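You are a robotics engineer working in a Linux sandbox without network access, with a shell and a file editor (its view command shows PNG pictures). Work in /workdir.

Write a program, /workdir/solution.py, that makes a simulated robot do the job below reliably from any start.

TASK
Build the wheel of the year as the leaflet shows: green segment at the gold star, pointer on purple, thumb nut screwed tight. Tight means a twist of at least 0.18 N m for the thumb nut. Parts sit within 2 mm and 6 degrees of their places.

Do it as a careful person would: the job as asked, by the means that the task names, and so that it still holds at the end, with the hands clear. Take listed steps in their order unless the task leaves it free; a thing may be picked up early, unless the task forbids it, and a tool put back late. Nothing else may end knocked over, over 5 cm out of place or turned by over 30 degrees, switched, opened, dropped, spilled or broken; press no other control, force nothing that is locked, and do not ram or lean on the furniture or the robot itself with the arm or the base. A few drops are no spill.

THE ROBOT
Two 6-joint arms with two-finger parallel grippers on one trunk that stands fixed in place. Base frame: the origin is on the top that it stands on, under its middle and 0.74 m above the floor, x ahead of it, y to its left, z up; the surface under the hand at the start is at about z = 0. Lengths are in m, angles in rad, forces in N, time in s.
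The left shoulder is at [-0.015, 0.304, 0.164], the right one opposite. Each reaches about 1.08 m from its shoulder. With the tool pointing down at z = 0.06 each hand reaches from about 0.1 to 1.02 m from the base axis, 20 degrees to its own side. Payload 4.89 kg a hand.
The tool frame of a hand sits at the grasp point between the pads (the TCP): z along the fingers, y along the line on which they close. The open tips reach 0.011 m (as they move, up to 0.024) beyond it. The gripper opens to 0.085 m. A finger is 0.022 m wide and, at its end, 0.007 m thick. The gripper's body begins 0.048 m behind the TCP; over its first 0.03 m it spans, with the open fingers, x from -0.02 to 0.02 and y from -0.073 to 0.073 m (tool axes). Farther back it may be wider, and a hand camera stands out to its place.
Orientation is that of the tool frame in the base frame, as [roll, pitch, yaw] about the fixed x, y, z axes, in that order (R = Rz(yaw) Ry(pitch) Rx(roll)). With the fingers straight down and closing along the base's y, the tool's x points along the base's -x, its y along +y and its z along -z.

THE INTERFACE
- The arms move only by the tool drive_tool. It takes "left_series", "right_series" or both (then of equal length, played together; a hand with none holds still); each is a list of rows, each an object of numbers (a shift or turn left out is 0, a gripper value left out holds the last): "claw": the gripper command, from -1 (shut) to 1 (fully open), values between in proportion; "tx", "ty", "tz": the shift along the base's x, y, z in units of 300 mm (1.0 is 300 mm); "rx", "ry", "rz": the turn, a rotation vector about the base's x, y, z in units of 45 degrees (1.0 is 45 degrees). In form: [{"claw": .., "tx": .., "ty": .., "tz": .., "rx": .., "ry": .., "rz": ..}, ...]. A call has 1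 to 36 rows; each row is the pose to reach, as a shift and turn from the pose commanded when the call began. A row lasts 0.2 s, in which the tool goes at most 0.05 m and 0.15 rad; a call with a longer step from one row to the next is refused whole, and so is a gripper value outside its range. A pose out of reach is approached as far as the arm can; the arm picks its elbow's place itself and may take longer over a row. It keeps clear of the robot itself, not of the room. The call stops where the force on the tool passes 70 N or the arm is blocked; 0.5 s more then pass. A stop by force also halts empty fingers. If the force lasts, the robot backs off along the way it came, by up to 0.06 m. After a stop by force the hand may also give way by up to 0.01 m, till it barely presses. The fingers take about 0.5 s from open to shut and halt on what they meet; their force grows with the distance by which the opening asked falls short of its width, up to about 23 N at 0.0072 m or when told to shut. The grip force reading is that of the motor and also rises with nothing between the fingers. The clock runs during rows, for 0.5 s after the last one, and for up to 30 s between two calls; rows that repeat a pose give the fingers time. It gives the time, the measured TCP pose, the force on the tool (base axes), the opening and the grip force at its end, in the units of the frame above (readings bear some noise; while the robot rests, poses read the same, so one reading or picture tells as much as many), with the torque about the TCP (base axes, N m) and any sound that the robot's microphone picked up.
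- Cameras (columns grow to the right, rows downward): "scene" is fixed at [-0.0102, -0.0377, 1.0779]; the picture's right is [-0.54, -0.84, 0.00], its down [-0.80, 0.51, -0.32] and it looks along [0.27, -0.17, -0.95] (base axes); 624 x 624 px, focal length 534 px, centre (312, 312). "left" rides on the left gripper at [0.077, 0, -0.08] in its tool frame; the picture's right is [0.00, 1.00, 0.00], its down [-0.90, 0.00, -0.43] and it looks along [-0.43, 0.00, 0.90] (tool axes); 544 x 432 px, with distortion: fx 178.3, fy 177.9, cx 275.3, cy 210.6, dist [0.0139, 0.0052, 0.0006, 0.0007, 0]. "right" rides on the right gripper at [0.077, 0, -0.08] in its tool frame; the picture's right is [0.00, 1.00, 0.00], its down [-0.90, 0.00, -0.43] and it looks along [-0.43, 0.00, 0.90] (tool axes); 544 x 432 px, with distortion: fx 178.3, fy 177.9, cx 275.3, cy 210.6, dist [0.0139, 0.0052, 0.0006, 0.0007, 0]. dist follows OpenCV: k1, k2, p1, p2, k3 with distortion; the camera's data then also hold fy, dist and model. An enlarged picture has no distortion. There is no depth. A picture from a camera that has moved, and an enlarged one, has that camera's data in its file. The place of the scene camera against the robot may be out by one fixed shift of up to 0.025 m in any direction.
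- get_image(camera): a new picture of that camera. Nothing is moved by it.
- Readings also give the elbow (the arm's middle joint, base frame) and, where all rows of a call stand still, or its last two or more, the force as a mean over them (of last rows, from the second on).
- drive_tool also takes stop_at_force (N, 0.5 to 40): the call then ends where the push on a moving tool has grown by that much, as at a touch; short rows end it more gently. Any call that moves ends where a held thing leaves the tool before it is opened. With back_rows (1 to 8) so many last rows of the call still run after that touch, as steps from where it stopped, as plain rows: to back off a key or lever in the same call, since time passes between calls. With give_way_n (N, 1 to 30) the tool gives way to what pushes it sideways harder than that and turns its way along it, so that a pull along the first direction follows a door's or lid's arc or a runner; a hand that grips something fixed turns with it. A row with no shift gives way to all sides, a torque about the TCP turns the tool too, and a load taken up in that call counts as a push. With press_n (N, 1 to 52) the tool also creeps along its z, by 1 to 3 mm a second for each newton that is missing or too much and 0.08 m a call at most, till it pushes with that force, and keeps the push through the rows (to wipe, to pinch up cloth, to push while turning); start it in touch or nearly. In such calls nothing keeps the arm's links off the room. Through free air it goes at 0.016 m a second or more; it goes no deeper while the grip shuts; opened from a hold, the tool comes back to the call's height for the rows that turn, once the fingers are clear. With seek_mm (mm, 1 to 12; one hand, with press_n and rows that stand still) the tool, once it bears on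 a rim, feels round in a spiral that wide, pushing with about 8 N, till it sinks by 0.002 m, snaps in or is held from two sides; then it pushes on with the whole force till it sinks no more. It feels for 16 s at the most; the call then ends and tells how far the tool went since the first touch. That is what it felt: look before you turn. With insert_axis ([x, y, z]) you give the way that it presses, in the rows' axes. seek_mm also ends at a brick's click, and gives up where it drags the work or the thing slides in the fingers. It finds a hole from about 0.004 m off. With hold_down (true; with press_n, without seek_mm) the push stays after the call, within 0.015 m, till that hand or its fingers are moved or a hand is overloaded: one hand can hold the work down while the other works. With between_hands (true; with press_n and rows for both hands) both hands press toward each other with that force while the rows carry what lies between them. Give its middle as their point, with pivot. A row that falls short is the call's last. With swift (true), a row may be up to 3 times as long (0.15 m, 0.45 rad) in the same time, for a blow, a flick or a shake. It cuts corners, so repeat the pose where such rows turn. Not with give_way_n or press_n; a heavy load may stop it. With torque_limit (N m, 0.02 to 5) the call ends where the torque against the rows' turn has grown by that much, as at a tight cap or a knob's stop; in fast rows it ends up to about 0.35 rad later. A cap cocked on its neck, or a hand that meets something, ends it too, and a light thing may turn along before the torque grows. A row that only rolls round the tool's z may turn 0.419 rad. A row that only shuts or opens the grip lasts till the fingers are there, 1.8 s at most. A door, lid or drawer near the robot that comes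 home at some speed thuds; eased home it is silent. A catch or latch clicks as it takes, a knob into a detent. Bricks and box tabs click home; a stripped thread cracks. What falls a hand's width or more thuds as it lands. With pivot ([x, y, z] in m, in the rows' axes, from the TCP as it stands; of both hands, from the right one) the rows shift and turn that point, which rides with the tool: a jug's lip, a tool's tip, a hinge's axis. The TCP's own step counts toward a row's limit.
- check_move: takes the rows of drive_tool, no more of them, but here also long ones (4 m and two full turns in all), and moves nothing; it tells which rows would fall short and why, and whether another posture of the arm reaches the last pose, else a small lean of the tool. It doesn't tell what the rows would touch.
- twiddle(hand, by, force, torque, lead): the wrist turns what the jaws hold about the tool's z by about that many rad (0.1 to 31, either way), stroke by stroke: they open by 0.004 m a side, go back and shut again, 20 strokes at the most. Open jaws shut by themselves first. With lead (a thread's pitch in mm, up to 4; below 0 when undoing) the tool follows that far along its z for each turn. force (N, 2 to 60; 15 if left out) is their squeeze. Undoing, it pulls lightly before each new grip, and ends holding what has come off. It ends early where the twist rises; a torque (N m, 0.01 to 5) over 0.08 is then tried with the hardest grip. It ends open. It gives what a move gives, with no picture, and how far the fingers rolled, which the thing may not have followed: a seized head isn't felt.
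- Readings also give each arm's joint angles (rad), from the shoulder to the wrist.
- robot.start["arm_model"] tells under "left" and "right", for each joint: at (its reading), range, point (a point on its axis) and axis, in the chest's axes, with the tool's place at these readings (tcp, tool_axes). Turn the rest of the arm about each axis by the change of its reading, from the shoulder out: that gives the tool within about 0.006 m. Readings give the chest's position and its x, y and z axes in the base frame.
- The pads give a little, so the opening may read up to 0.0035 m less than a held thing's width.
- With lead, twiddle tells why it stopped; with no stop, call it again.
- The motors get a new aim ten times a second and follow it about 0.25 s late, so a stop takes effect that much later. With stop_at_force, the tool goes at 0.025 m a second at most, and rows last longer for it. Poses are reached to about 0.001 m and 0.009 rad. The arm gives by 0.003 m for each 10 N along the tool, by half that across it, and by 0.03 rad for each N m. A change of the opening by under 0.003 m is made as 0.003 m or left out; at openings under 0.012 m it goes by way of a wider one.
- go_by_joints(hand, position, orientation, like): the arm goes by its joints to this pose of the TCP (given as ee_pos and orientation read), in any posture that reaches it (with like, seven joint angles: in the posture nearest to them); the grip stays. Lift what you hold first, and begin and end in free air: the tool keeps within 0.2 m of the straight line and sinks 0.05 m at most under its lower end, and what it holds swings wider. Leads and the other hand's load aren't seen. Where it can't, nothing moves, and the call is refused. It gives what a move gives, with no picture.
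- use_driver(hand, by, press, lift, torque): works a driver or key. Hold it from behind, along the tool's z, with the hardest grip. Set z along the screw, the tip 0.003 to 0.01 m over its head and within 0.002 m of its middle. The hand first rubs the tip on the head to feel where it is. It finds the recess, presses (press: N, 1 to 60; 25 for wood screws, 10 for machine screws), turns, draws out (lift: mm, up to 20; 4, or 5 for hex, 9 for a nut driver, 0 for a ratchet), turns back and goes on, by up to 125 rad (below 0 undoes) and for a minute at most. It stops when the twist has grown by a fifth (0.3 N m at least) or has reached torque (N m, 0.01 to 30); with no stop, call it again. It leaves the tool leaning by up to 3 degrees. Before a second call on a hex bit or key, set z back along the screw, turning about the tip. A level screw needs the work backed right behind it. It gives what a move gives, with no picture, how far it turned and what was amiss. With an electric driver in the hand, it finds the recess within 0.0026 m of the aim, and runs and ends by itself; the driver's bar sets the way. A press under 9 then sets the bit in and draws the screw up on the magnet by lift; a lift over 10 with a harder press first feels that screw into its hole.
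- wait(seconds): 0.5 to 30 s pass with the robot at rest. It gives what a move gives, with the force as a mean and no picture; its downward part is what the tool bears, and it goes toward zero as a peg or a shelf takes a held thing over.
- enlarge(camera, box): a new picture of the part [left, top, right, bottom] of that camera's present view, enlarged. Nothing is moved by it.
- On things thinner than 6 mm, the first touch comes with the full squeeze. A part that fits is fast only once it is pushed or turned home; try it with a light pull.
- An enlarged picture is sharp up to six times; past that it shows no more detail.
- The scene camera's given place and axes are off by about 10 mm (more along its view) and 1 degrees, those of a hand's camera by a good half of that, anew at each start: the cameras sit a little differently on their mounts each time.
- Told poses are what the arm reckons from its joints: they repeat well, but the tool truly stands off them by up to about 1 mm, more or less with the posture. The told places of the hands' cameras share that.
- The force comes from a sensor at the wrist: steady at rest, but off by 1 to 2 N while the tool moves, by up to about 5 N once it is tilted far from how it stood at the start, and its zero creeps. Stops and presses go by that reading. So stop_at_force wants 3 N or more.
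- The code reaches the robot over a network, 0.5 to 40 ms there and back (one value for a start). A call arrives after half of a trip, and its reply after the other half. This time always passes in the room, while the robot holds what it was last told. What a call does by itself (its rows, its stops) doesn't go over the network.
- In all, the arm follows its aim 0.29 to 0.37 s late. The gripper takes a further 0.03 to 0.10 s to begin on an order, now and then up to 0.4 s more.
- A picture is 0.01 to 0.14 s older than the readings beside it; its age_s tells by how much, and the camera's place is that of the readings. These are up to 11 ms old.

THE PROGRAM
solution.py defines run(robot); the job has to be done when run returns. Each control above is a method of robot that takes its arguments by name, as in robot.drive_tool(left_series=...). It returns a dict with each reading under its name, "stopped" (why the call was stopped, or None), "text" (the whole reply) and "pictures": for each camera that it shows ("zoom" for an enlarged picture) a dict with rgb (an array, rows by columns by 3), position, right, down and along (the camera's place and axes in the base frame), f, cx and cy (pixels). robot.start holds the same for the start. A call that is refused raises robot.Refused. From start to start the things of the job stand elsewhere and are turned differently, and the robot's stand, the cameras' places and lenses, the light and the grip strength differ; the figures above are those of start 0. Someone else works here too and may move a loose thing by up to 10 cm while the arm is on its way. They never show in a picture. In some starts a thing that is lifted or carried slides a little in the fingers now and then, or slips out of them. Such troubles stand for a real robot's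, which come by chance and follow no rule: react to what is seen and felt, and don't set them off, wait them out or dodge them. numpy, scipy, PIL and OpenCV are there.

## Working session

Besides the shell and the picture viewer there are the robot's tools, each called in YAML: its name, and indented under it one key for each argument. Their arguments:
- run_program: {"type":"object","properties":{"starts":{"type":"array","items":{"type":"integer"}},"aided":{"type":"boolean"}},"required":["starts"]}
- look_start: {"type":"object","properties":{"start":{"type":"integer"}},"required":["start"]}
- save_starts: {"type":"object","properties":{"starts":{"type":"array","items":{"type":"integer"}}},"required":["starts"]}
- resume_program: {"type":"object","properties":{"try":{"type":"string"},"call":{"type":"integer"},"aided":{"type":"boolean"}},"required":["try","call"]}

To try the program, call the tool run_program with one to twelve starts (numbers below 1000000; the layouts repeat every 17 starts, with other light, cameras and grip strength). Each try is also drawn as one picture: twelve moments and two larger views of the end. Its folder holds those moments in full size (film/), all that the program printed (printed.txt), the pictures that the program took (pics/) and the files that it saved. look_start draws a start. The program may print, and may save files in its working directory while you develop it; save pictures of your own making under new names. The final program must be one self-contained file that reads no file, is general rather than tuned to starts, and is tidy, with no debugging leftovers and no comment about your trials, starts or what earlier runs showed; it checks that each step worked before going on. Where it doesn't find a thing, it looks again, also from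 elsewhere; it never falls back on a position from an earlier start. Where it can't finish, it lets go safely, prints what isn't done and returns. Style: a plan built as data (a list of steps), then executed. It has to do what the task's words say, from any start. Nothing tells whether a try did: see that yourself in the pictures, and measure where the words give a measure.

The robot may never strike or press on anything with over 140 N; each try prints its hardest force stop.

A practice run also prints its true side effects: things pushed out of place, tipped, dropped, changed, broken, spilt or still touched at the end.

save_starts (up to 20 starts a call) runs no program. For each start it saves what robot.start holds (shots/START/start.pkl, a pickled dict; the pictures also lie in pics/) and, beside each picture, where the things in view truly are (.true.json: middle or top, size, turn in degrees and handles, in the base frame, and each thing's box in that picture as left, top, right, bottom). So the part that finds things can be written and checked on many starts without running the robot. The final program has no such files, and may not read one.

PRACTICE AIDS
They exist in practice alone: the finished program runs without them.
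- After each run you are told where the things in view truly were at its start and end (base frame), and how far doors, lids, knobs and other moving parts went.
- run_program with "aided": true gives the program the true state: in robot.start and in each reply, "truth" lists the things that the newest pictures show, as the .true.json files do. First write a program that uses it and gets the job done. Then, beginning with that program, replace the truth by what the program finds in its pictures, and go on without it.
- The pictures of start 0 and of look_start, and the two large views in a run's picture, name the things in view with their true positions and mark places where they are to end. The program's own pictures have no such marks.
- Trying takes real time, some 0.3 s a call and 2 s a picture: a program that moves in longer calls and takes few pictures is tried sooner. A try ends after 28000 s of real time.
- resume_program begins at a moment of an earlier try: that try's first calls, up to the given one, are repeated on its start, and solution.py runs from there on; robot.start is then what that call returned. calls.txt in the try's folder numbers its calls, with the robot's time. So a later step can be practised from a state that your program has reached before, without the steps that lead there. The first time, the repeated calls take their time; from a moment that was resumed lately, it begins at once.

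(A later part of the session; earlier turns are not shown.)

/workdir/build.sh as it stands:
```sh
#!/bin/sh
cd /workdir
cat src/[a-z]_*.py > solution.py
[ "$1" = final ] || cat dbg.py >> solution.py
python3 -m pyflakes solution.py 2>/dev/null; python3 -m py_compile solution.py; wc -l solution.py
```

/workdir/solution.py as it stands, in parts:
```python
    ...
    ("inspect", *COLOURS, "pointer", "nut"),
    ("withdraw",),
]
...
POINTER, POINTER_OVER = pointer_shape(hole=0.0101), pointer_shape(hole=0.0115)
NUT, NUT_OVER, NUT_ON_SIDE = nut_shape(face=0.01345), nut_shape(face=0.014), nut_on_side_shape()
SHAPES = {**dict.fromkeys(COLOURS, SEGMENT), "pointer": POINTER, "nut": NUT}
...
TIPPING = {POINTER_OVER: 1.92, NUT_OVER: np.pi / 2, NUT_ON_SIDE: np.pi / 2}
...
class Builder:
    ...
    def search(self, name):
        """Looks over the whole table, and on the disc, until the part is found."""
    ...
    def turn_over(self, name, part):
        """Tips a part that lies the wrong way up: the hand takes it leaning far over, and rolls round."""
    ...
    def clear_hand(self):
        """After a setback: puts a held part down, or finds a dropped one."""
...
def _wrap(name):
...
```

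```bash
cd /workdir && cat dbg.py dbg_drop.py summ.py ed.py vt.py
```

```text
# ======================= development logging
import pickle as _pk, time as _tm, inspect as _ins
_LOG = []; _TR = {}; _T = [0.0]; _F = open("log.txt", "w"); _t0 = _tm.time()
def _p(*a): print(f"{_T[0]:6.1f}", *a, file=_F, flush=True)
def _v6(p): return np.round(np.r_[p[:3, 3] * 1000, np.degrees(Rotation.from_matrix(p[:3, :3]).as_euler("xyz"))], 1).tolist()
_View, _fit, _run = View, fit, run
class View(_View):
    def __init__(s, picture, arm):
        super().__init__(picture, arm)
        st = [f.function for f in _ins.stack()[2:4]]
        pic = {k: v for k, v in picture.items() if k != "rgb"}
        s.idx = len(_LOG)
        _LOG.append(dict(tag=st[0], side=arm.side, pic=pic, png=cv2.imencode(".png", s.rgb)[1], tool=arm.pose, opening=arm.opening, err=arm.mount_error, table=arm.table_colour, fits=[], t=_T[0], truth={k: v for k, v in _TR.items()}))
def fit(views, shape, guess, leeway, reach=0.004):
    pose, q = _fit(views, shape, guess, leeway, reach); view = views[-1]
    fr = _ins.currentframe().f_back
    while fr.f_code.co_name.startswith("<"): fr = fr.f_back
    if fr.f_code.co_name == "_best_fit0": return pose, q
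    who = fr.f_code.co_name
    nm = {SEGMENT: "SEGMENT", POINTER: "POINTER", NUT: "NUT", POINTER_OVER: "POINTER_OVER", NUT_OVER: "NUT_OVER", NUT_ON_SIDE: "NUT_ON_SIDE", DISC: "DISC", RIM: "RIM"}.get(shape, "?")
    if q > 0.5 or who not in ("scan", "find_disc", "scan_for_stray"):
        _LOG[view.idx]["fits"].append((nm, guess, pose, q))
    if who not in ("scan", "find_disc", "scan_for_stray") and not who.startswith("<"):
        _p(f"  fit#{view.idx} {who} {nm} q={q:.2f}", _v6(pose), "d", _v6(inverse(guess) @ pose))
    return pose, q
_best_fit0 = best_fit
_best_fit0.__code__ = _best_fit0.__code__.replace(co_name="_best_fit0")
def best_fit(view, shape, guesses, leeway, reaches):
    pose, q = _best_fit0(view, shape, guesses, leeway, reaches)
    who = _ins.currentframe().f_back.f_code.co_name
    nm = {SEGMENT: "SEGMENT", POINTER: "POINTER", NUT: "NUT", POINTER_OVER: "POINTER_OVER", NUT_OVER: "NUT_OVER", NUT_ON_SIDE: "NUT_ON_SIDE", DISC: "DISC", RIM: "RIM"}.get(shape, "?")
    if who != "scan_for_stray":
        _LOG[view.idx]["fits"].append((nm, guesses[0], pose, q))
        _p(f"  fit#{view.idx} {who} {nm} q={q:.2f}", _v6(pose), "d", _v6(inverse(guesses[0]) @ pose))
    return pose, q
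class _R:
    def __init__(s, r): s._r = r; s.start = r.start; s.Refused = r.Refused
    def __getattr__(s, n):
        f = getattr(s._r, n)
        def g(**k):
            try: o = f(**k)
            except s._r.Refused as e:
                _p("REFUSED", n, e); raise
            _T[0] = o.get("t", _T[0])
            for t in o.get("truth", []): _TR[t["name"]] = t
            if n == "check_move":
                if "every row" not in o["text"]: _p("  check:", o["text"][:200].replace("\n", " | "))
            elif n != "enlarge":
                h = k.get("hand") or ("left" if "left_series" in k else "right" if "right_series" in k else _B[0].arm.side)
                ex = [l for l in o["text"].split("\n") if not l.startswith(("head pan", "stopped in row", "left_", "right_", "t:", "chest", "left joints", "right joints"))]
                who = [f.function for f in _ins.stack()[1:5] if f.function not in ("drive", "glide", "follow")][:2]
                _p(n[:5], h[0], "/".join(who), len(k.get(h + "_series", [])), np.round(np.array(o[h + "_ee_pos"]) * 1000, 1).tolist(), "w", o[h + "_width"], "F", o[h + "_wrist_force"], "j6", o[h + "_joint angles"][6], (o["stopped"] or "").split("; the commanded")[0], " | ".join(ex)[:700])
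            return o
        return g
def _wrap(name):
    f = getattr(Builder, name)
    def g(s, *a):
        _p("==", name, *[x for x in a if isinstance(x, str)], f"real {_tm.time() - _t0:.0f}")
        _B[0] = s
        try: r = f(s, *a)
        except Exception as e:
            _p("!!", name, repr(e)); raise
        if name == "plan_grip": _p("   grip", s.arm.side, _v6(r.pose @ DOWN), round(r.width, 3), "part", _v6(a[1].pose), np.round(a[1].colour, 2))
        if name == "survey": _p("   mount", _v6(s.arms[a[0]].mount_error), "disc", _v6(s.bench.disc), "missing", [n for n in SHAPES if not s.bench.part(n)], len(s.bench.parts))
        if name == "find_again": _p("   last part", _v6(s.bench.parts[-1].pose), LIES[s.bench.parts[-1].shape].index(s.bench.parts[-1].shape), np.round(list(s.bench.parts[-1].evidence.values()), 2), [(_TR[k]["centre"], _TR[k]["tilt"]) for k in ("pointer", "thumb nut") if k in _TR])
        return r
    setattr(Builder, name, g)
_B = [None]
for _n in ("survey", "mount", "plan_grip", "tighten", "inspect", "search", "find_again", "set_down", "find_disc_again", "turn_over"): _wrap(_n)
ATTEMPTS = 9
def run(robot):
    try: _run(_R(robot))
    finally:
        b = _B[0] and _B[0].bench
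        _pk.dump(dict(log=_LOG, room=b and b.room.astype(np.float16), parts=b and [(p.pose, p.colour, p.certainty) for p in b.parts]), open("dbg.pkl", "wb"))
        print(f"real {_tm.time() - _t0:.0f} s, {len(_LOG)} views")

# ======================= development: let go of parts on purpose to exercise the recovery
_place = Builder.place
_dropped = set()
def _drop_place(s, name):
    rng = np.random.default_rng(int(abs(s.bench.disc[0, 3]) * 1e6) + len(_dropped))
    if name in DROP_NAMES and name not in _dropped:
        _dropped.add(name)
        r = 0.012 if name in ("pointer", "nut") and rng.random() < 0.5 else 0.05
        off = shift(*rng.uniform(-r, r, 2), 0.004)
        target = off @ s.hover_pose(name)
        if s.bench.hits_stud([target @ s.load.hold]): target = shift(z=0.058 - (target @ s.load.hold)[2, 3]) @ target
        s.travel(target)
        _p("== DROP", name, _v6(inverse(s.bench.disc) @ s.arm.pose @ s.load.hold))
        s.arm.laden = False
        s.arm.set_opening(s.arm.opening + 0.012)
        s.arm.glide(shift(z=0.04) @ s.arm.pose)
        s.arm.set_opening(0)
        raise Setback("dropped on purpose")
    return _place(s, name)
Builder.place = _drop_place
DROP_NAMES = ("green", "yellow", "red", "purple", "pointer", "nut")
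import sys,re,glob
for d in sorted(glob.glob(f'/workdir/runs/{sys.argv[1]}*')):
    print('##',d.split('/')[-1]); line=''; minq={}
    for l in open(d+'/log.txt'):
        t=l.split()
        if '== mount' in l or '== tighten' in l or '== inspect' in l: print(line) if line else 0; line=f'{t[0]} {t[3] if t[2]=="mount" else t[2]}:'
        elif '   mount' in l: print(l.strip())
        elif '   grip' in l: m=re.search(r'grip (\w)\w+ \[(.*?)\] (\S+)',l); v=m[2].split(', '); line+=f' {m[1]}(lean {abs(float(v[4])):.0f},w{m[3][2:]})'
        elif 'lower_home' in l: line+=' low%s'%re.search(r'\[.*?, .*?, (.*?)\]',l)[1]
        elif 'line_up/' in l: line+=' adj'
        elif '== set_down' in l or '== find_' in l or '== search' in l: line+=' '+t[2].upper()
        elif 'left the tool' in l: line+=' SLIP@%s %s'%(t[3],re.search(r'\[.*?\]',l)[0])
        elif 'last part' in l: line+=' found'+re.search(r'\[.*?\]',l)[0]
        elif '!!' in l and t[2]!='plan_grip': line+=' !!'+l.split('(',1)[1][1:45]
        elif 'twidd' in l: line+=' tw(%s,%s)'%(re.search(r'rolled: (\S+)',l)[1],'T' if 'torque asked' in l else '')
        elif 'REFUSED' in l: line+=' '+l[:150]
        if 'fit#' in l:
            q=float(re.search(r'q=(\S+)',l)[1]); k=t[2]
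            if k=='nut_height': line+=' h%s'%re.search(r'\[.*?, .*?, (.*?),',l)[1]
            if k=='measure_hold':
                dd=[float(x) for x in re.search(r' d \[(.*?)\]',l)[1].split(',')]
                if max(map(abs,dd[:3]))>2 or max(map(abs,dd[3:]))>3: line+=f' slid{dd}'
            minq.setdefault(k,[]).append(q)
        if 'sound' in l or 'heard' in l or 'thud' in l or 'crack' in l: line+=' SOUND '+l[-80:].strip()
        m=re.search(r' F \[(.*?)\]',l)
        if m and max(abs(float(x)) for x in m[1].split(','))>6: line+=f' F[{m[1]}]@{t[3]}'
    print(line); print('   q:',{k:sorted(v)[:3] for k,v in minq.items()})
def sub(path, old, new, count=1):
    s=open(path).read(); assert old in s, (path, old); open(path,'w').write(s.replace(old,new,count))
A,B,C,D,E_,F='src/a_head.py src/b_shapes.py src/c_vision.py src/d_arm.py src/e_bench.py src/f_job.py'.split()
import pickle,numpy as np,cv2,time,glob,json
exec(''.join(open(f).read() for f in sorted(glob.glob('/workdir/src/[a-z]_*.py'))))
np.set_printoptions(precision=2,suppress=True,linewidth=160)
NOM=shift(0.0769,0,-0.0805)@turn(-0.3491,-0.3491,1.5421)
def mk(z,err=np.eye(4),w=0.085): return View(z,err,told_camera(z)@inverse(NOM),w)
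def mv(e,err=np.eye(4)): return View(e['pic'],err,e['tool'],e['opening'])
def draw(v,items=(),mask=True,size=(544,435),text=None):
    im=v.rgb.copy()
    if mask: im[cv2.morphologyEx(v.clear,cv2.MORPH_GRADIENT,np.ones((2,2),np.uint8))>0]=(0,255,255)
    for sh,p in items:
        for u in v.project(apply(p,sh.edges[sh.edges[:,6]==0,:3])):
            if abs(u).max()<2000: cv2.circle(im,(int(round(u[0]*8)),int(round(u[1]*8))),6,(0,255,0),-1,cv2.LINE_AA,3)
    k=min(size[0]/im.shape[1],size[1]/im.shape[0]); im=cv2.resize(im,None,fx=k,fy=k,interpolation=cv2.INTER_AREA)[:size[1],:size[0]]
    out=np.zeros((size[1],size[0],3),np.uint8); out[:im.shape[0],:im.shape[1]]=im
    if text: cv2.putText(out,text,(3,14),0,0.45,(255,255,0),1)
    return out
def sheet(ims,name='view/a.png',w=3):
    ims=list(ims)
    while len(ims)%w: ims.append(np.zeros_like(ims[0]))
    cv2.imwrite(name,np.vstack([np.hstack(ims[i:i+w]) for i in range(0,len(ims),w)])[:,:,::-1])
def v6(p): return np.r_[p[:3,3]*1000,np.degrees(Rotation.from_matrix(p[:3,:3]).as_euler('xyz'))]
class _A: pass
def load(run):
    f=glob.glob(f'/workdir/runs/{run}*/dbg.pkl'); assert len(f)==1,f
    return pickle.load(open(f[0],'rb'))
def dv(e):
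    a=_A(); a.mount_error,a.table_colour,a.pose,a.opening=e['err'],e['table'],e['tool'],e['opening']
    return View(dict(e['pic'],rgb=cv2.imdecode(e['png'],1)),a)
def mk(z,err=np.eye(4),w=0.085):
    a=_A(); a.mount_error,a.table_colour,a.pose,a.opening=err,None,told_camera(z)@inverse(NOM),w
    return View(z,a)
def crop(v,sh,p,half=0.055,size=400,dots=True,text=None,mask=True):
    c=apply(p,np.r_[sh.outline.min(0)/2+sh.outline.max(0)/2,sh.height]); u=v.project(c); r=half/v.pixel_size(c); k=size/2/r
    M=np.array([[k,0,size/2-k*u[0]],[0,k,size/2-k*u[1]]]); im=cv2.warpAffine(v.rgb,M,(size,size),flags=cv2.INTER_CUBIC)
    if mask: im[cv2.morphologyEx(cv2.warpAffine(v.clear,M,(size,size)),cv2.MORPH_GRADIENT,np.ones((2,2),np.uint8))>0]=(0,255,255)
    if dots:
        for e,q in zip(sh.edges,v.project(apply(p,sh.edges[:,:3]))@M[:,:2].T+M[:,2]):
            cv2.circle(im,(int(round(q[0]*8)),int(round(q[1]*8))),8,(255,0,0) if e[6] else (0,255,0),-1,cv2.LINE_AA,3)
    if text: cv2.putText(im,text,(3,14),0,0.45,(255,255,0),1)
    return im
```

```bash
cd /workdir && cat > dbg_flip.py <<'EOF'

# ======================= development: turn parts the wrong way up on purpose, to exercise turn_over
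TIPPING[POINTER], TIPPING[NUT] = TIPPING[POINTER_OVER], np.pi / 2
def _upset(s, name):
    s.clear_hand()
    if not s.bench.part(name): s.search(name)
    part = s.bench.part(name)
    if part.shape is SHAPES[name]:
        s.turn_over(name, part)
Builder.upset = _upset
_wrap("upset")
if SHORT:
    PLAN = PLAN[:3] + [("upset", "pointer"), ("mount", "pointer"), ("upset", "nut"), ("mount", "nut"), ("tighten",), ("withdraw",)]
else:
    _i = PLAN.index(("mount", "pointer"))
    PLAN = PLAN[:_i] + [("upset", "pointer"), ("mount", "pointer"), ("upset", "nut")] + PLAN[_i + 1:]
EOF
./build.sh && echo "SHORT = True" >> solution.py && cat dbg_flip.py >> solution.py && python3 -m py_compile solution.py; ls runs | tail -5
```

```text
1336 solution.py
018_start59
018_start60
018_start62
018_start66
018_start67
```

run_program:
  starts: [17,19,22,54]
  aided: true

```text
start 17: the program ran to its end; ended at 697 s after 345 calls; force stops 0; side effects: none; picture: runs/019_start17/film.png
truly, at the start (base frame, m): slate disc middle [0.279, -0.092, 0.027], turned -94.0 degrees; yule segment middle [0.084, -0.174, 0.008], turned -53.0 degrees; imbolc segment middle [0.246, 0.211, 0.008], turned -122.0 degrees; ostara segment middle [0.348, -0.44, 0.008], turned -168.0 degrees; beltane segment middle [0.123, 0.101, 0.008], turned -79.0 degrees; litha segment middle [0.335, 0.099, 0.008], turned -87.0 degrees; lammas segment middle [0.203, -0.441, 0.008], turned -1.0 degrees; mabon segment middle [0.129, 0.217, 0.008], turned 12.0 degrees; samhain segment middle [0.243, -0.291, 0.008], turned -75.0 degrees; pointer middle [0.432, 0.106, 0.005], turned -132.0 degrees; thumb nut middle [0.387, -0.317, 0.009], turned -50.0 degrees; leaflet middle [0.619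, -0.032, 0.133], turned -82.0 degrees; glitter jar middle [0.46, -0.65, 0.026], turned -90.0 degrees; pigment bottle middle [0.4, -0.72, 0.061], turned -90.0 degrees; pigment bottle middle [0.32, -0.7, 0.061], turned -98.0 degrees
truly, at the end (base frame, m): slate disc middle [0.276, -0.093, 0.027], turned -94.0 degrees; yule segment middle [0.084, -0.174, 0.008], turned -53.0 degrees; imbolc segment middle [0.246, 0.211, 0.008], turned -122.0 degrees; ostara segment middle [0.348, -0.44, 0.008], turned -168.0 degrees; beltane segment middle [0.123, 0.101, 0.008], turned -79.0 degrees; litha segment middle [0.335, 0.099, 0.008], turned -87.0 degrees; lammas segment middle [0.203, -0.441, 0.008], turned -1.0 degrees; mabon segment middle [0.129, 0.217, 0.008], turned 12.0 degrees; samhain segment middle [0.243, -0.291, 0.008], turned -75.0 degrees; pointer middle [0.295, -0.077, 0.038], turned -49.0 degrees; thumb nut middle [0.276, -0.093, 0.051], turned -172.0 degrees; journal middle [0.34, 0.49, 0.009], turned -101.0 degrees; glitter jar middle [0.46, -0.65, 0.026], turned -90.0 degrees; pigment bottle middle [0.32, -0.7, 0.061], turned -98.0 degrees
mount pointer - the pointer part lay the wrong way up, and has been turned
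mount nut - the part has slipped from the fingers
mount nut - the nut part lay the wrong way up, and has been turned
mount nut - the nut part lay the wrong way up, and has been turned
mount nut - the nut part lay the wrong way up, and has been turned
The wheel is built: segments and pointer seen in place, thumb nut tight.
real 1049 s, 73 views

start 19: the program ran to its end; ended at 288 s after 224 calls; force stops 0; side effects: none; picture: runs/019_start19/film.png
truly, at the start (base frame, m): slate disc middle [0.341, -0.066, 0.027], turned -100.0 degrees; yule segment middle [0.108, -0.277, 0.008], turned 67.0 degrees; imbolc segment middle [0.355, 0.25, 0.008], turned -179.0 degrees; ostara segment middle [0.418, -0.439, 0.008], turned 117.0 degrees; beltane segment middle [0.142, 0.122, 0.008], turned -103.0 degrees; litha segment middle [0.299, 0.144, 0.008], turned -98.0 degrees; lammas segment middle [0.235, -0.453, 0.008], turned 106.0 degrees; mabon segment middle [0.191, 0.225, 0.008], turned 147.0 degrees; samhain segment middle [0.324, -0.273, 0.008], turned -151.0 degrees; pointer middle [0.471, 0.179, 0.005], turned -145.0 degrees; thumb nut middle [0.478, -0.285, 0.009], turned -129.0 degrees; leaflet middle [0.623, -0.12, 0.133], turned -91.0 degrees; glitter jar middle [0.51, -0.6, 0.026], turned -90.0 degrees; pigment bottle middle [0.45, -0.67, 0.061], turned -90.0 degrees; pigment bottle middle [0.37, -0.65, 0.061], turned -98.0 degrees
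truly, at the end (base frame, m): slate disc middle [0.341, -0.066, 0.027], turned -100.0 degrees; yule segment middle [0.108, -0.277, 0.008], turned 67.0 degrees; imbolc segment middle [0.355, 0.25, 0.008], turned -179.0 degrees; ostara segment middle [0.418, -0.439, 0.008], turned 117.0 degrees; beltane segment middle [0.142, 0.122, 0.008], turned -103.0 degrees; litha segment middle [0.299, 0.144, 0.008], turned -98.0 degrees; lammas segment middle [0.235, -0.453, 0.008], turned 106.0 degrees; mabon segment middle [0.191, 0.225, 0.008], turned 147.0 degrees; samhain segment middle [0.324, -0.273, 0.008], turned -151.0 degrees; pointer middle [0.528, 0.201, 0.005], turned 145.0 degrees; thumb nut middle [0.478, -0.285, 0.009], turned -129.0 degrees; journal middle [0.39, 0.541, 0.009], turned -101.0 degrees; pigment bottle middle [0.37, -0.65, 0.061], turned -98.0 degrees; glitter jar middle [0.51, -0.6, 0.026], turned -90.0 degrees; pigment bottle middle [0.45, -0.67, 0.061], turned -90.0 degrees; leaflet middle [0.623, -0.12, 0.133], turned -91.0 degrees
mount pointer - from close by, the pointer part lies another way up
mount pointer - from close by, the pointer part lies another way up
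mount pointer - from close by, the pointer part lies another way up
mount pointer - from close by, the pointer part lies another way up
mount pointer - from close by, the pointer part lies another way up
mount pointer - from close by, the pointer part lies another way up
mount pointer - from close by, the pointer part lies another way up
mount pointer - from close by, the pointer part lies another way up
mount pointer - from close by, the pointer part lies another way up
Not done: mount pointer; upset nut; mount nut; tighten
real 414 s, 56 views

start 22: the program ran to its end; ended at 587 s after 302 calls; force stops 0; side effects: none; picture: runs/019_start22/film.png
truly, at the start (base frame, m): slate disc middle [0.335, -0.105, 0.027], turned -87.0 degrees; yule segment middle [0.24, -0.3, 0.008], turned -82.0 degrees; imbolc segment middle [0.285, 0.22, 0.008], turned 8.0 degrees; ostara segment middle [0.233, -0.527, 0.008], turned 82.0 degrees; beltane segment middle [0.167, 0.105, 0.008], turned -105.0 degrees; litha segment middle [0.297, 0.147, 0.008], turned 178.0 degrees; lammas segment middle [0.208, -0.401, 0.008], turned -122.0 degrees; mabon segment middle [0.122, 0.229, 0.008], turned 113.0 degrees; samhain segment middle [0.42, -0.313, 0.008], turned -75.0 degrees; pointer middle [0.452, 0.125, 0.005], turned -155.0 degrees; thumb nut middle [0.385, -0.413, 0.009], turned -157.0 degrees; leaflet middle [0.63, -0.135, 0.133], turned -84.0 degrees; pigment bottle middle [0.37, -0.7, 0.061], turned -98.0 degrees; pigment bottle middle [0.45, -0.72, 0.061], turned -90.0 degrees; glitter jar middle [0.51, -0.65, 0.026], turned -90.0 degrees
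truly, at the end (base frame, m): slate disc middle [0.333, -0.103, 0.027], turned -87.0 degrees; yule segment middle [0.24, -0.3, 0.008], turned -82.0 degrees; imbolc segment middle [0.285, 0.22, 0.008], turned 8.0 degrees; ostara segment middle [0.233, -0.527, 0.008], turned 82.0 degrees; beltane segment middle [0.167, 0.105, 0.008], turned -105.0 degrees; litha segment middle [0.297, 0.147, 0.008], turned 178.0 degrees; lammas segment middle [0.208, -0.401, 0.008], turned -122.0 degrees; mabon segment middle [0.122, 0.229, 0.008], turned 113.0 degrees; samhain segment middle [0.42, -0.313, 0.008], turned -75.0 degrees; pointer middle [0.349, -0.085, 0.038], turned -41.0 degrees; thumb nut middle [0.333, -0.103, 0.051], turned 110.0 degrees; journal middle [0.39, 0.491, 0.009], turned -101.0 degrees; leaflet middle [0.63, -0.135, 0.133], turned -84.0 degrees; pigment bottle middle [0.37, -0.7, 0.061], turned -98.0 degrees; glitter jar middle [0.51, -0.65, 0.026], turned -90.0 degrees
mount pointer - from close by, the pointer part lies another way up
mount pointer - from close by, the pointer part lies another way up
mount pointer - the pointer part lay the wrong way up, and has been turned
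upset nut - the part has slipped from the fingers
mount nut - the nut part lay the wrong way up, and has been turned
mount nut - the part has slipped from the fingers
The wheel is built: segments and pointer seen in place, thumb nut tight.
real 842 s, 67 views

start 54: the program ran to its end; ended at 736 s after 384 calls; force stops 0; side effects: none; picture: runs/019_start54/film.png
truly, at the start (base frame, m): slate disc middle [0.27, 0.055, 0.027], turned -93.0 degrees; yule segment middle [0.223, -0.154, 0.008], turned 68.0 degrees; imbolc segment middle [0.376, 0.364, 0.008], turned -130.0 degrees; ostara segment middle [0.312, -0.263, 0.008], turned 38.0 degrees; beltane segment middle [0.085, 0.235, 0.008], turned 2.0 degrees; litha segment middle [0.332, 0.248, 0.008], turned -93.0 degrees; lammas segment middle [0.022, -0.193, 0.008], turned 30.0 degrees; mabon segment middle [0.171, 0.355, 0.008], turned 94.0 degrees; samhain segment middle [0.387, -0.159, 0.008], turned -80.0 degrees; pointer middle [0.483, 0.283, 0.005], turned -39.0 degrees; thumb nut middle [0.42, -0.262, 0.009], turned -60.0 degrees; leaflet middle [0.629, -0.018, 0.133], turned -106.0 degrees; glitter jar middle [0.51, -0.5, 0.026], turned -90.0 degrees
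truly, at the end (base frame, m): slate disc middle [0.268, 0.057, 0.027], turned -93.0 degrees; yule segment middle [0.223, -0.154, 0.008], turned 68.0 degrees; imbolc segment middle [0.376, 0.364, 0.008], turned -130.0 degrees; ostara segment middle [0.312, -0.263, 0.008], turned 38.0 degrees; beltane segment middle [0.085, 0.235, 0.008], turned 2.0 degrees; litha segment middle [0.332, 0.248, 0.008], turned -93.0 degrees; lammas segment middle [0.022, -0.193, 0.008], turned 30.0 degrees; samhain segment middle [0.387, -0.159, 0.008], turned -80.0 degrees; pointer middle [0.287, 0.073, 0.038], turned -48.0 degrees; thumb nut middle [0.268, 0.057, 0.051], turned -44.0 degrees; pigment bottle middle [0.37, -0.55, 0.061], turned -98.0 degrees; pigment bottle middle [0.45, -0.57, 0.061], turned -90.0 degrees; glitter jar middle [0.51, -0.5, 0.026], turned -90.0 degrees; journal middle [0.39, 0.64, 0.009], turned -101.0 degrees
mount pointer - from close by, the pointer part lies another way up
mount pointer - the part has slipped from the fingers
mount pointer - from close by, the pointer part lies another way up
mount pointer - the pointer part lay the wrong way up, and has been turned
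mount pointer - the part has slipped from the fingers
mount nut - the part was not where it had been seen
mount nut - the part was not where it had been seen
mount nut - the nut part lay the wrong way up, and has been turned
mount nut - the part has slipped from the fingers
The wheel is built: segments and pointer seen in place, thumb nut tight.
real 1050 s, 84 views
```

```bash
cd /workdir && python3 summ.py 019 | cut -c1-1500; grep -n -A200 "== upset pointer" runs/019_start19/log.txt | cut -c1-210 | head -120
```

```text
## 019_start17
39.1    mount [5.5, 1.6, -8.4, -0.3, -0.2, 0.4] disc [278.8, -91.4, -0.1, 0.0, 0.0, -3.8] missing ['yellow', 'pink', 'red'] 7
78.4    mount [-1.4, -4.7, 3.8, -0.1, 0.0, 0.0] disc [279.5, -91.4, 0.1, 0.0, 0.0, -4.0] missing [] 10
 l(lean 15,w036) SET_DOWN SET_DOWN FIND_AGAIN found[445.3, 105.7, 0.0, 0.0, 0.0, 50.0]
144.4 pointer: l(lean 42,w036) SET_DOWN SET_DOWN FIND_AGAIN found[443.8, 105.6, 0.0, 0.0, 0.0, 50.1] !!the pointer part lay the wrong way up, and h
194.4 pointer: l(lean 0,w036) slid[-2.6, 0.2, 1.6, -0.0, 2.9, -0.2] adj low65.5 low58.0 r(lean 0,w03) SET_DOWN SET_DOWN FIND_AGAIN found[471.9, -323.2, 0.0, 0.0, 0.0, 130.2]
277.5 nut: r(lean 0,w03) SET_DOWN SLIP@travel/visit [471.5, -321.9, 74.4] !!the part has slipped from the fingers')
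 !!the part has slipped from the fingers')
 !!the part has slipped from the fingers')

295.6 nut: FIND_AGAIN found[442.7, -367.1, 0.7, -1.4, 4.1, 53.5] r(lean 0,w03) SET_DOWN SET_DOWN FIND_AGAIN found[471.9, -322.4, 0.0, 0.0, 0.0, 0.0] !!the nut part lay the wrong way up, and has b
368.9 nut: r(lean 0,w03) SET_DOWN SET_DOWN !!the nut part lay the wrong way up, and has b
420.4 nut: r(lean 0,w017) SET_DOWN SET_DOWN FIND_AGAIN found[473.8, -321.2, 0.0, 0.0, 0.0, 0.0] !!the nut part lay the wrong way up, and has b
478.2 nut: r(lean 0,w03) low76.2 tw(6.283,)
530.8 tighten: h49.4 tw(17.628,) h45.8 tw(14.312,T) tw(0.0,T) h42.9
   q: {'check_place': [0.24, 0.29, 0.31], 'measure_hold': [0.93, 0.95, 0.97], 'fit_disc': [0.84, 0.89, 0.89], 'is_seated': [0.91, 1.0], 'nut_height': [0.89, 0.91, 0.92]}
## 019_start19
38.0    mount [1.3, 0.8, 8.1, 0.1, -0.3, 0.5] disc [340.7, -66.5, 0.1, 0.0, 0.0, -10.4] missing ['yellow', 'pink', 'red'] 7
77.2    mount [1.5, -7.2, 2.1, -0.2, 0.5, 0.2] disc [341.0, -65.1, 0.1, 0.0, 0.0, -10.3] missing [] 10
 l(lean 0,w036) SET_DOWN SET_DOWN FIND_AGAIN found[489.9, 148.0, 0.0, 0.0, 0.0, 55.5]
138.1 pointer: l(lean 0,w036) SET_DOWN !!from close by, the pointer part lies another !!from close by, the pointer part lies another
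168.0 pointer: l(lean 0,w036) !!from close by, the pointer part lies another
172.8 pointer: l(lean 0,w036) SET_DOWN !!from close by, the pointer part lies another !!from close by, the pointer part lies another
193.0 pointer: l(lean 0,w036) !!from close by, the pointer part lies another
201.5 pointer: l(lean 0,w036) SET_DOWN !!from close by, the pointer part lies another !!from close by, the pointer part lies another
225.7 pointer: l(lean 0,w036) !!from close by, the pointer part lies another
230.5 pointer: l(lean 0,w036) SET_DOWN !!from close by, the pointer part lies another !!from close by, the pointer part lies another
250.9 pointer: l(lean 0,w036) !!from close by, the pointer part lies another
259.3 pointer: l(lean 0,w036) SET_DOWN !!from close by, the pointer part lies another !!from close by, the pointer part lies another
   q: {'check_place': [0.78, 0.78, 0.81]}
## 019_start22
39.3    mount [4.2, -4.9, 2.3, -0.0, 0.2, 0.2] disc [334.9, -104.3, 0.1, 0.0, 0.0, 3.2] missing ['yellow', 'pink', 'red', 'nut'] 6
78.0    mount [-0.3, 0.7, -1.0, -0.2, -0.1, -0.1] disc [336.2, -105.3, -0.0, 0.0, 0.0, 3.2] missing [] 10
 l(lean 0,w036) SET_DOWN SET_DOWN FIND_AGAIN found[444.4, 125.5, 0.0, 0.0, 0.0, 64.6]
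138.5 pointer: l(lean 0,w036) SET_DOWN !!from close by, the pointer part lies another !!from close by, the pointer part lies another
167.7 pointer: l(lean 0,w036) !!from close by, the pointer part lies another
172.5 pointer: l(lean 0,w036) SET_DOWN SET_DOWN FIND_AGAIN found[443.4, 125.7, 0.0, 0.0, 0.0, 65.1] !!the pointer part lay the wrong way up, and h
214.7 pointer: l(lean 0,w036) adj low58.6 r(lean 0,w03) SET_DOWN SET_DOWN SLIP@travel/visit [454.3, 152.9, 51.6] !!the part has slipped from the fingers')
 !!the part has slipped from the fingers')
 !!the part has slipped from the fingers')
 FIND_AGAIN found[451.9, 139.8, 0.0, 0.0, 0.0, -0.3]
302.9 nut: l(lean 0,w03) SET_DOWN SET_DOWN !!the nut part lay the wrong way up, and has b
348.4 nut: l(lean 0,w03) SET_DOWN SLIP@travel/visit [460.6, 168.9, 74.3] !!the part has slipped from the fingers')
 !!the part has slipped from the fingers')
 !!the part has slipped from the fingers')

362.8 nut: FIND_AGAIN found[447.8, 138.8, 0.0, 0.0, 0.0, -1.3] l(lean 0,w03) adj low77.0 tw(6.283,)
422.4 tighten: h48.9 tw(18.5,) h45.1 tw(13.003,T) tw(0.0,T) h42.6
   q: {'check_place': [0.26, 0.29, 0.33], 'measure_hold': [0.91, 0.95, 0.96], 'fit_disc': [0.91, 0.92, 0.92], 'is_seated': [0.86, 0.95], 'nut_height': [0.97, 0.98, 0.99]}
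## 019_start54
40.0    mount [2.1, -2.6, 0.0, 0.2, 0.0, -0.3] disc [270.5, 54.2, 0.0, 0.0, 0.0, -3.2] missing [] 10
79.7    mount [-3.1, 2.1, 0.5, -0.3, -0.5, -0.5] disc [268.9, 56.3, -0.0, 0.0, 0.0, -3.2] missing [] 10
 l(lean 0,w036) SET_DOWN SET_DOWN FIND_AGAIN found[435.9, 253.3, 0.0, 0.0, 0.0, 49.9]
140.8 pointer: l(lean 0,w036) !!from close by, the pointer part lies another
152.0 pointer: l(lean 0,w036) SLIP@pick/move [435.5, 253.4, 49.9] !!the part has slipped from the fingers')
 !!the part has slipped from the fingers')

165.1 pointer: FIND_AGAIN found[436.4, 251.8, 0.0, 0.0, 0.0, 51.7] l(lean 0,w036) !!from close by, the pointer part lies another
184.1 pointer: l(lean 0,w036) SET_DOWN SET_DOWN FIND_AGAIN found[435.0, 253.5, 0.0, 0.0, 0.0, 49.7] !!the pointer part lay the wrong way up, and h
232.2 pointer: l(lean 0,w036) SLIP@travel/place [269.4, 56.6, 87.7] !!the part has slipped from the fingers')

252.4 pointer: FIND_AGAIN found[272.3, 54.8, 39.3, -3.1, 14.2, 36.2] l(lean 15,w036) SET_DOWN l(lean 0,w036) adj low64.8 low57.9 r(lean 0,w03) SET_DOWN SET_DOWN FIND_AGAIN found[464.8, 283.0, 1.8, -6.9, -0.9, 49.9]
379.7 nut: l(lean 0,w017) FIND_AGAIN found[466.3, 282.4, -0.4, -10.5, -1.2, 50.3] !!the part was not where it had been seen')
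 !!the part was not where it had been seen')

392.9 nut: l(lean 0,w03) SET_DOWN FIND_AGAIN found[463.2, 283.1, -0.3, -9.3, 0.3, 48.8] !!the part was not where it had been seen')
 !!the part was not where it had been seen')

431.3 nut: l(lean 0,w03) SET_DOWN SET_DOWN FIND_AGAIN found[463.9, 284.7, 0.0, 0.0, 0.0, -0.5] !!the nut part lay the wrong way up, and has b
481.3 nut: l(lean 0,w03) SLIP@travel/place [408.4, 178.7, 89.3] !!the part has slipped from the fingers')

496.4 nut: FIND_AGAIN found[437.1, 224.6, 0.0, 0.0, 0.0, -0.0] l(lean 0,w03) low76.1 tw(6.283,)
557.6 tighten: h49.4 tw(18.151,) h45.2 tw(13.875,T) tw(0.0,T) h42.9
   q: {'check_place': [0.29, 0.3, 0.31], 'measure_hold': [0.95, 0.97, 0.99], 'fit_disc': [0.88, 0.9, 0.9], 'is_seated': [0.97, 0.97], 'nut_height': [0.93, 0.94, 0.95]}
26:  77.2 == upset pointer real 106
27-  77.2 == turn_over pointer real 106
28-  77.2 == plan_grip pointer real 106
29-  83.4 drive r stand_aside/work_with 22 [388.2, -387.0, 359.7] w 0.0853 F [0.6, 0.1, 0.5] j6 -0.363  
30-  88.6 drive l unpark/work_with 23 [283.9, 137.5, 359.9] w 0.0853 F [-0.8, -0.3, 0.7] j6 -0.002  
31-  88.6    grip left [0.0, 0.0, 25.1, 0.0, 0.0, 0.0] 0.036 part [455.4, 200.0, 0.0, 0.0, -0.0, -54.7] (0.09+0.01j)
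32-  91.4 drive l travel/pick 10 [455.4, 199.6, 90.3] w 0.0853 F [-0.6, 0.2, 1.3] j6 -0.744  
33-  91.4   fit#22 check_place POINTER q=0.99 [456.3, 198.6, 0.0, 0.0, 0.0, -54.9] d [1.6, -0.1, 0.0, 0.0, 0.0, -0.1]
34-  91.4   fit#22 check_place POINTER_OVER q=0.78 [456.3, 198.7, 0.0, 0.0, 0.0, -54.9] d [1.6, -0.1, -0.0, 0.0, 0.0, -0.2]
35-  92.7 drive l pick/move 3 [456.0, 199.1, 39.9] w 0.0492 F [-0.1, -0.2, 0.1] j6 -0.745  
36-  92.7   fit#23 check_place POINTER q=0.96 [456.1, 199.2, -0.0, 0.0, 0.0, -55.0] d [-0.6, 0.2, -0.0, 0.0, 0.0, -0.1]
37-  92.7   fit#23 check_place POINTER_OVER q=0.78 [456.1, 199.3, -0.0, 0.0, 0.0, -55.0] d [-0.7, 0.2, -0.0, 0.0, 0.0, -0.2]
38-  94.5 drive l pick/move 5 [456.3, 199.1, 25.8] w 0.0492 F [-0.6, -0.3, 0.2] j6 -0.754  
39-  96.2 drive l set_opening/pick 1 [456.2, 199.1, 25.9] w 0.0348 F [-0.4, -0.1, 0.9] j6 -0.754  
40-  97.4 drive l pick/move 3 [456.0, 198.9, 49.9] w 0.0348 F [-0.2, -0.5, 0.1] j6 -0.754  
41-  97.4 == set_down real 131
42- 102.1 drive l travel/visit 20 [513.3, 180.8, 51.3] w 0.0348 F [-0.7, -0.1, 1.0] j6 1.173  
43- 105.8 drive l set_down/g 15 [513.2, 180.9, 25.8] w 0.0348 F [-0.1, 0.2, 0.8] j6 1.178 stopped in row 15 (left hand): the force on the tool changed by as much as was asked 
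44- 106.8 drive l set_opening/let_go 1 [513.1, 180.9, 25.8] w 0.0464 F [0.0, 0.1, 0.2] j6 1.178  
45- 108.2 drive l let_go/set_down 4 [513.0, 180.6, 85.9] w 0.0464 F [-0.9, -0.3, -0.2] j6 1.18  
46- 114.7 drive l travel/pick 29 [506.4, 170.7, 88.4] w 0.0464 F [-1.4, 1.3, 3.4] j6 -1.515  
47- 114.7   fit#24 check_place POINTER q=0.99 [513.1, 181.2, 0.0, 0.0, -0.0, 55.0] d [0.5, 0.5, 0.0, 0.0, -0.0, 0.1]
48- 114.7   fit#24 check_place POINTER_OVER q=0.83 [513.1, 181.2, 0.0, -0.0, -0.0, 54.9] d [0.4, 0.5, 0.0, -0.0, -0.0, 0.1]
49- 116.1 drive l pick/turn_over 3 [505.6, 170.2, 38.9] w 0.0496 F [-1.8, 1.7, 3.6] j6 -1.496  
50- 116.1   fit#25 check_place POINTER q=0.99 [513.0, 181.0, 0.0, -0.0, 0.0, 54.9] d [-0.2, -0.0, -0.0, -0.0, 0.0, -0.0]
51- 116.1   fit#25 check_place POINTER_OVER q=0.81 [513.0, 181.0, 0.0, -0.0, 0.0, 54.8] d [-0.2, 0.0, -0.0, -0.0, 0.0, -0.2]
52- 117.8 drive l pick/turn_over 5 [506.3, 171.0, 24.4] w 0.0496 F [-1.7, 2.3, 3.5] j6 -1.504  
53- 118.9 drive l set_opening/pick 1 [506.1, 171.1, 24.4] w 0.0348 F [-1.1, 1.9, 3.0] j6 -1.518  
54- 120.1 drive l pick/turn_over 3 [506.3, 170.7, 49.2] w 0.0348 F [-1.8, 1.3, 3.0] j6 -1.518  
55- 120.1 == set_down real 161
56- 126.8 drive l travel/visit 30 [499.8, 162.5, 93.3] w 0.0348 F [-1.2, 1.2, 2.7] j6 1.628  
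57- 130.2 drive l set_down/g 14 [500.1, 162.8, 68.7] w 0.0348 F [-2.0, 1.2, 6.0] j6 1.63  
58- 131.3 drive l set_opening/let_go 1 [500.3, 162.5, 67.6] w 0.0464 F [-1.8, 1.4, 3.5] j6 1.625  
59- 132.7 drive l let_go/set_down 4 [500.1, 162.8, 127.4] w 0.0464 F [-0.8, 1.1, 2.8] j6 1.625  
60- 132.7 == find_again real 180
61- 135.2 drive l travel/visit 9 [524.7, 196.4, 200.9] w 0.0464 F [-0.5, -0.7, 0.7] j6 1.131  
62- 138.1 drive l travel/visit 11 [531.9, 175.7, 199.8] w 0.0464 F [-0.8, 0.4, -0.4] j6 -0.033  
63- 138.1    last part [489.9, 148.0, 0.0, 0.0, 0.0, 55.5] 1 [0.42 0.42] [([0.504, 0.168, 0.005], 180), ([0.478, -0.285, 0.009], 0)]
64- 138.1 == mount pointer real 194
65- 138.1 == turn_over pointer real 194
66- 138.1 == plan_grip pointer real 194
67- 138.1    grip left [0.0, 0.0, 25.1, 0.0, 0.0, 0.0] 0.036 part [489.9, 148.0, 0.0, 0.0, 0.0, 55.5] (0.09+0.01j)
68- 146.3 drive l travel/pick 12 [489.9, 148.1, 89.9] w 0.0464 F [-0.6, 0.0, 0.8] j6 1.267  
69- 146.3   fit#28 check_place POINTER q=0.91 [489.9, 147.7, -0.0, -0.0, 0.0, 55.6] d [-0.2, -0.1, -0.0, -0.0, 0.0, 0.1]
70- 146.3   fit#28 check_place POINTER_OVER q=0.93 [489.9, 147.8, -0.0, -0.0, 0.0, 55.6] d [-0.1, -0.1, -0.0, -0.0, 0.0, 0.1]
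71- 147.7 drive l pick/move 3 [489.7, 148.1, 39.9] w 0.0496 F [0.1, 0.6, 0.7] j6 1.265  
72- 147.7   fit#29 check_place POINTER q=0.84 [490.0, 147.7, 0.0, -0.0, -0.0, 55.5] d [0.0, -0.1, 0.0, -0.0, -0.0, -0.0]
73- 147.7   fit#29 check_place POINTER_OVER q=0.97 [490.2, 147.9, 0.0, -0.0, 0.0, 55.6] d [0.3, -0.2, 0.0, 0.0, 0.0, 0.0]
74- 149.5 drive l pick/move 5 [490.6, 147.7, 25.2] w 0.0496 F [-0.3, 0.0, 1.1] j6 1.267  
75- 151.1 drive l set_opening/pick 1 [490.5, 147.7, 25.2] w 0.0348 F [0.1, 0.1, 1.3] j6 1.267  
76- 152.3 drive l pick/move 3 [490.2, 147.5, 50.1] w 0.0348 F [-0.9, -0.1, -0.3] j6 1.267  
77- 152.3 == set_down real 214
78- 154.0 drive l travel/visit 5 [513.3, 180.7, 50.4] w 0.0348 F [0.3, -0.8, -0.1] j6 1.18  
79- 157.7 drive l set_down/g 15 [513.4, 180.6, 25.3] w 0.0348 F [-0.3, 0.0, 0.8] j6 1.18 stopped in row 15 (left hand): the force on the tool changed by as much as was asked 
80- 158.7 drive l set_opening/let_go 1 [513.4, 180.6, 25.3] w 0.0464 F [0.0, -0.3, 0.6] j6 1.18  
81- 160.2 drive l let_go/set_down 4 [513.4, 180.6, 85.6] w 0.0464 F [-0.1, 0.2, 0.1] j6 1.18  
82- 166.7 drive l travel/pick 29 [505.9, 170.9, 88.4] w 0.0464 F [-1.6, 1.4, 3.2] j6 -1.508  
83- 166.7   fit#30 check_place POINTER q=0.99 [513.9, 181.4, 0.0, -0.0, -0.0, 55.0] d [1.0, -0.4, 0.0, -0.0, -0.0, -0.1]
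84- 166.7   fit#30 check_place POINTER_OVER q=0.95 [514.0, 181.5, 0.0, -0.0, 0.0, 55.1] d [1.1, -0.4, 0.0, -0.0, 0.0, 0.0]
85- 168.0 drive l pick/turn_over 3 [506.5, 170.8, 39.0] w 0.0496 F [-0.7, 1.7, 3.7] j6 -1.508  
86- 168.0   fit#31 check_place POINTER q=0.99 [513.8, 181.4, -0.0, -0.0, 0.0, 54.9] d [-0.1, 0.1, -0.0, -0.0, 0.0, -0.1]
87- 168.0   fit#31 check_place POINTER_OVER q=0.96 [513.8, 181.5, 0.0, -0.0, 0.0, 54.9] d [-0.0, 0.1, -0.0, -0.0, 0.0, -0.1]
88- 168.0 !! turn_over Setback('from close by, the pointer part lies another way up')
89- 168.0 !! mount Setback('from close by, the pointer part lies another way up')
90- 168.0 == mount pointer real 236
91- 168.0 == plan_grip pointer real 236
92- 168.0    grip left [0.0, 0.0, 25.1, 0.0, 0.0, 180.0] 0.036 part [513.8, 181.4, -0.0, -0.0, 0.0, 54.9] (0.15+0.02j)
93- 171.5 drive l travel/pick 13 [514.1, 181.9, 90.1] w 0.0496 F [-0.5, -0.1, 0.5] j6 -1.965  
94- 171.5   fit#32 check_place POINTER q=0.86 [513.6, 181.1, -0.0, -0.0, 0.0, 54.9] d [-0.4, -0.0, -0.0, 0.0, -0.0, 0.0]
95- 171.5   fit#32 check_place POINTER_OVER q=1.00 [513.6, 181.1, -0.0, -0.0, 0.0, 55.0] d [-0.4, -0.1, -0.0, 0.0, 0.0, 0.1]
96- 172.8 drive l pick/fetch 3 [513.4, 180.8, 39.7] w 0.0496 F [-0.2, 0.1, 0.8] j6 -1.963  
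97- 172.8   fit#33 check_place POINTER q=0.86 [513.6, 180.7, -0.0, -0.0, 0.0, 55.0] d [-0.3, -0.2, 0.0, -0.0, 0.0, 0.0]
98- 172.8   fit#33 check_place POINTER_OVER q=0.99 [513.7, 180.7, -0.0, -0.0, 0.0, 55.0] d [-0.2, -0.2, 0.0, 0.0, 0.0, 0.0]
99- 172.8 !! mount Setback('from close by, the pointer part lies another way up')
100- 172.8 == mount pointer real 243
101- 172.8 == turn_over pointer real 243
102- 172.8 == plan_grip pointer real 243
103- 172.8    grip left [0.0, 0.0, 25.1, 0.0, 0.0, 180.0] 0.036 part [513.7, 180.7, -0.0, -0.0, 0.0, 55.0] (0.15+0.01j)
104- 175.1 drive l travel/pick 7 [513.8, 180.5, 90.4] w 0.0496 F [-0.9, 0.2, 1.3] j6 -1.957  
105- 175.1   fit#34 check_place POINTER q=0.86 [513.6, 180.9, -0.0, -0.0, 0.0, 54.9] d [0.0, 0.2, -0.0, -0.0, 0.0, -0.1]
106- 175.1   fit#34 check_place POINTER_OVER q=1.00 [513.6, 180.8, -0.0, 0.0, 0.0, 55.0] d [0.0, 0.1, -0.0, 0.0, 0.0, -0.0]
107- 176.5 drive l pick/move 3 [513.8, 181.0, 39.8] w 0.0496 F [-1.3, 0.3, 0.4] j6 -1.963  
108- 176.5   fit#35 check_place POINTER q=0.85 [513.6, 180.9, 0.0, 0.0, 0.0, 55.0] d [0.1, 0.1, 0.0, 0.0, 0.0, 0.0]
109- 176.5   fit#35 check_place POINTER_OVER q=0.99 [513.6, 180.9, 0.0, 0.0, 0.0, 55.0] d [0.1, 0.1, 0.0, 0.0, 0.0, -0.0]
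110- 178.3 drive l pick/move 5 [513.4, 181.0, 25.5] w 0.0496 F [-0.5, 0.2, 0.2] j6 -1.963  
111- 179.9 drive l set_opening/pick 1 [513.4, 180.9, 25.5] w 0.0348 F [-0.6, 0.5, 0.4] j6 -1.963  
112- 181.2 drive l pick/move 3 [513.3, 181.0, 50.7] w 0.0348 F [-0.4, 0.1, 0.0] j6 -1.963  
113- 181.2 == set_down real 255
114- 182.9 drive l travel/visit 5 [512.6, 180.2, 50.1] w 0.0348 F [-0.4, 0.3, 0.4] j6 -1.962  
115- 186.3 drive l set_down/g 14 [512.9, 180.4, 25.4] w 0.0348 F [0.4, 0.5, 1.9] j6 -1.963  
116- 187.3 drive l set_opening/let_go 1 [512.7, 180.5, 24.4] w 0.0464 F [0.2, 0.4, 1.4] j6 -1.963  
117- 188.8 drive l let_go/set_down 4 [512.4, 180.4, 84.6] w 0.0464 F [-0.1, 0.2, 0.3] j6 -1.962  
118- 191.7 drive l travel/pick 11 [506.0, 169.7, 88.8] w 0.0464 F [-1.0, 1.6, 3.5] j6 -1.501  
119- 191.7   fit#36 check_place POINTER q=0.98 [512.6, 181.1, 0.0, 0.0, -0.0, 54.8] d [0.6, 0.7, 0.0, 0.0, -0.0, -0.2]
120- 191.7   fit#36 check_place POINTER_OVER q=0.93 [512.7, 181.1, 0.0, 0.0, -0.0, 54.8] d [0.7, 0.6, 0.0, 0.0, -0.0, -0.2]
121- 193.0 drive l pick/turn_over 3 [505.6, 170.8, 38.9] w 0.0496 F [-1.7, 1.7, 3.3] j6 -1.504  
122- 193.0   fit#37 check_place POINTER q=0.99 [512.7, 181.1, -0.0, -0.0, 0.0, 54.7] d [0.1, -0.0, -0.0, -0.0, 0.0, -0.0]
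123- 193.0   fit#37 check_place POINTER_OVER q=0.95 [512.7, 181.2, 0.0, -0.0, 0.0, 54.7] d [0.1, -0.0, -0.0, -0.0, 0.0, -0.0]
124- 193.0 !! turn_over Setback('from close by, the pointer part lies another way up')
125- 193.0 !! mount Setback('from close by, the pointer part lies another way up')
126- 193.0 == mount pointer real 274
127- 193.0 == plan_grip pointer real 274
128- 193.0    grip left [0.0, 0.0, 25.1, 0.0, 0.0, 0.0] 0.036 part [512.7, 181.1, -0.0, -0.0, 0.0, 54.7] (0.15+0.01j)
129- 200.1 drive l travel/pick 31 [512.6, 180.8, 89.8] w 0.0496 F [-0.9, 0.2, 0.9] j6 1.176  
130- 200.1   fit#38 check_place POINTER q=0.92 [512.9, 180.2, 0.0, -0.0, 0.0, 54.9] d [-0.7, -0.7, 0.0, -0.0, 0.0, 0.2]
131- 200.1   fit#38 check_place POINTER_OVER q=0.93 [512.9, 180.2, 0.0, -0.0, 0.0, 54.9] d [-0.6, -0.7, 0.0, -0.0, 0.0, 0.2]
132- 201.5 drive l pick/fetch 3 [513.0, 180.8, 40.6] w 0.0496 F [0.1, -0.8, 0.1] j6 1.178  
133- 201.5   fit#39 check_place POINTER q=0.83 [513.1, 180.2, 0.0, -0.0, 0.0, 54.9] d [0.1, -0.2, 0.0, -0.0, -0.0, -0.1]
134- 201.5   fit#39 check_place POINTER_OVER q=0.98 [513.2, 180.3, -0.0, -0.0, 0.0, 54.9] d [0.2, -0.2, -0.0, 0.0, 0.0, -0.0]
135- 201.5 !! mount Setback('from close by, the pointer part lies another way up')
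136- 201.5 == mount pointer real 286
137- 201.5 == turn_over pointer real 286
138- 201.5 == plan_grip pointer real 286
139- 201.5    grip left [0.0, 0.0, 25.1, 0.0, 0.0, 0.0] 0.036 part [513.2, 180.3, -0.0, -0.0, 0.0, 54.9] (0.15+0.01j)
140- 203.8 drive l travel/pick 7 [512.2, 180.3, 90.1] w 0.0496 F [-0.7, 0.4, 0.7] j6 1.187  
141- 203.8   fit#40 check_place POINTER q=0.91 [513.2, 180.3, 0.0, -0.0, 0.0, 54.9] d [0.0, 0.0, 0.0, -0.0, -0.0, 0.0]
142- 203.8   fit#40 check_place POINTER_OVER q=0.93 [513.2, 180.4, 0.0, -0.0, 0.0, 54.9] d [0.1, -0.0, 0.0, -0.0, -0.0, 0.0]
143- 205.2 drive l pick/move 3 [514.2, 180.1, 39.8] w 0.0496 F [-0.4, -0.3, 1.4] j6 1.176  
144- 205.2   fit#41 check_place POINTER q=0.83 [513.0, 180.3, 0.0, -0.0, 0.0, 54.9] d [-0.2, 0.2, 0.0, -0.0, -0.0, -0.0]
145- 205.2   fit#41 check_place POINTER_OVER q=0.93 [513.1, 180.4, 0.0, -0.0, 0.0, 54.9] d [-0.0, 0.2, 0.0, -0.0, 0.0, -0.0]
```

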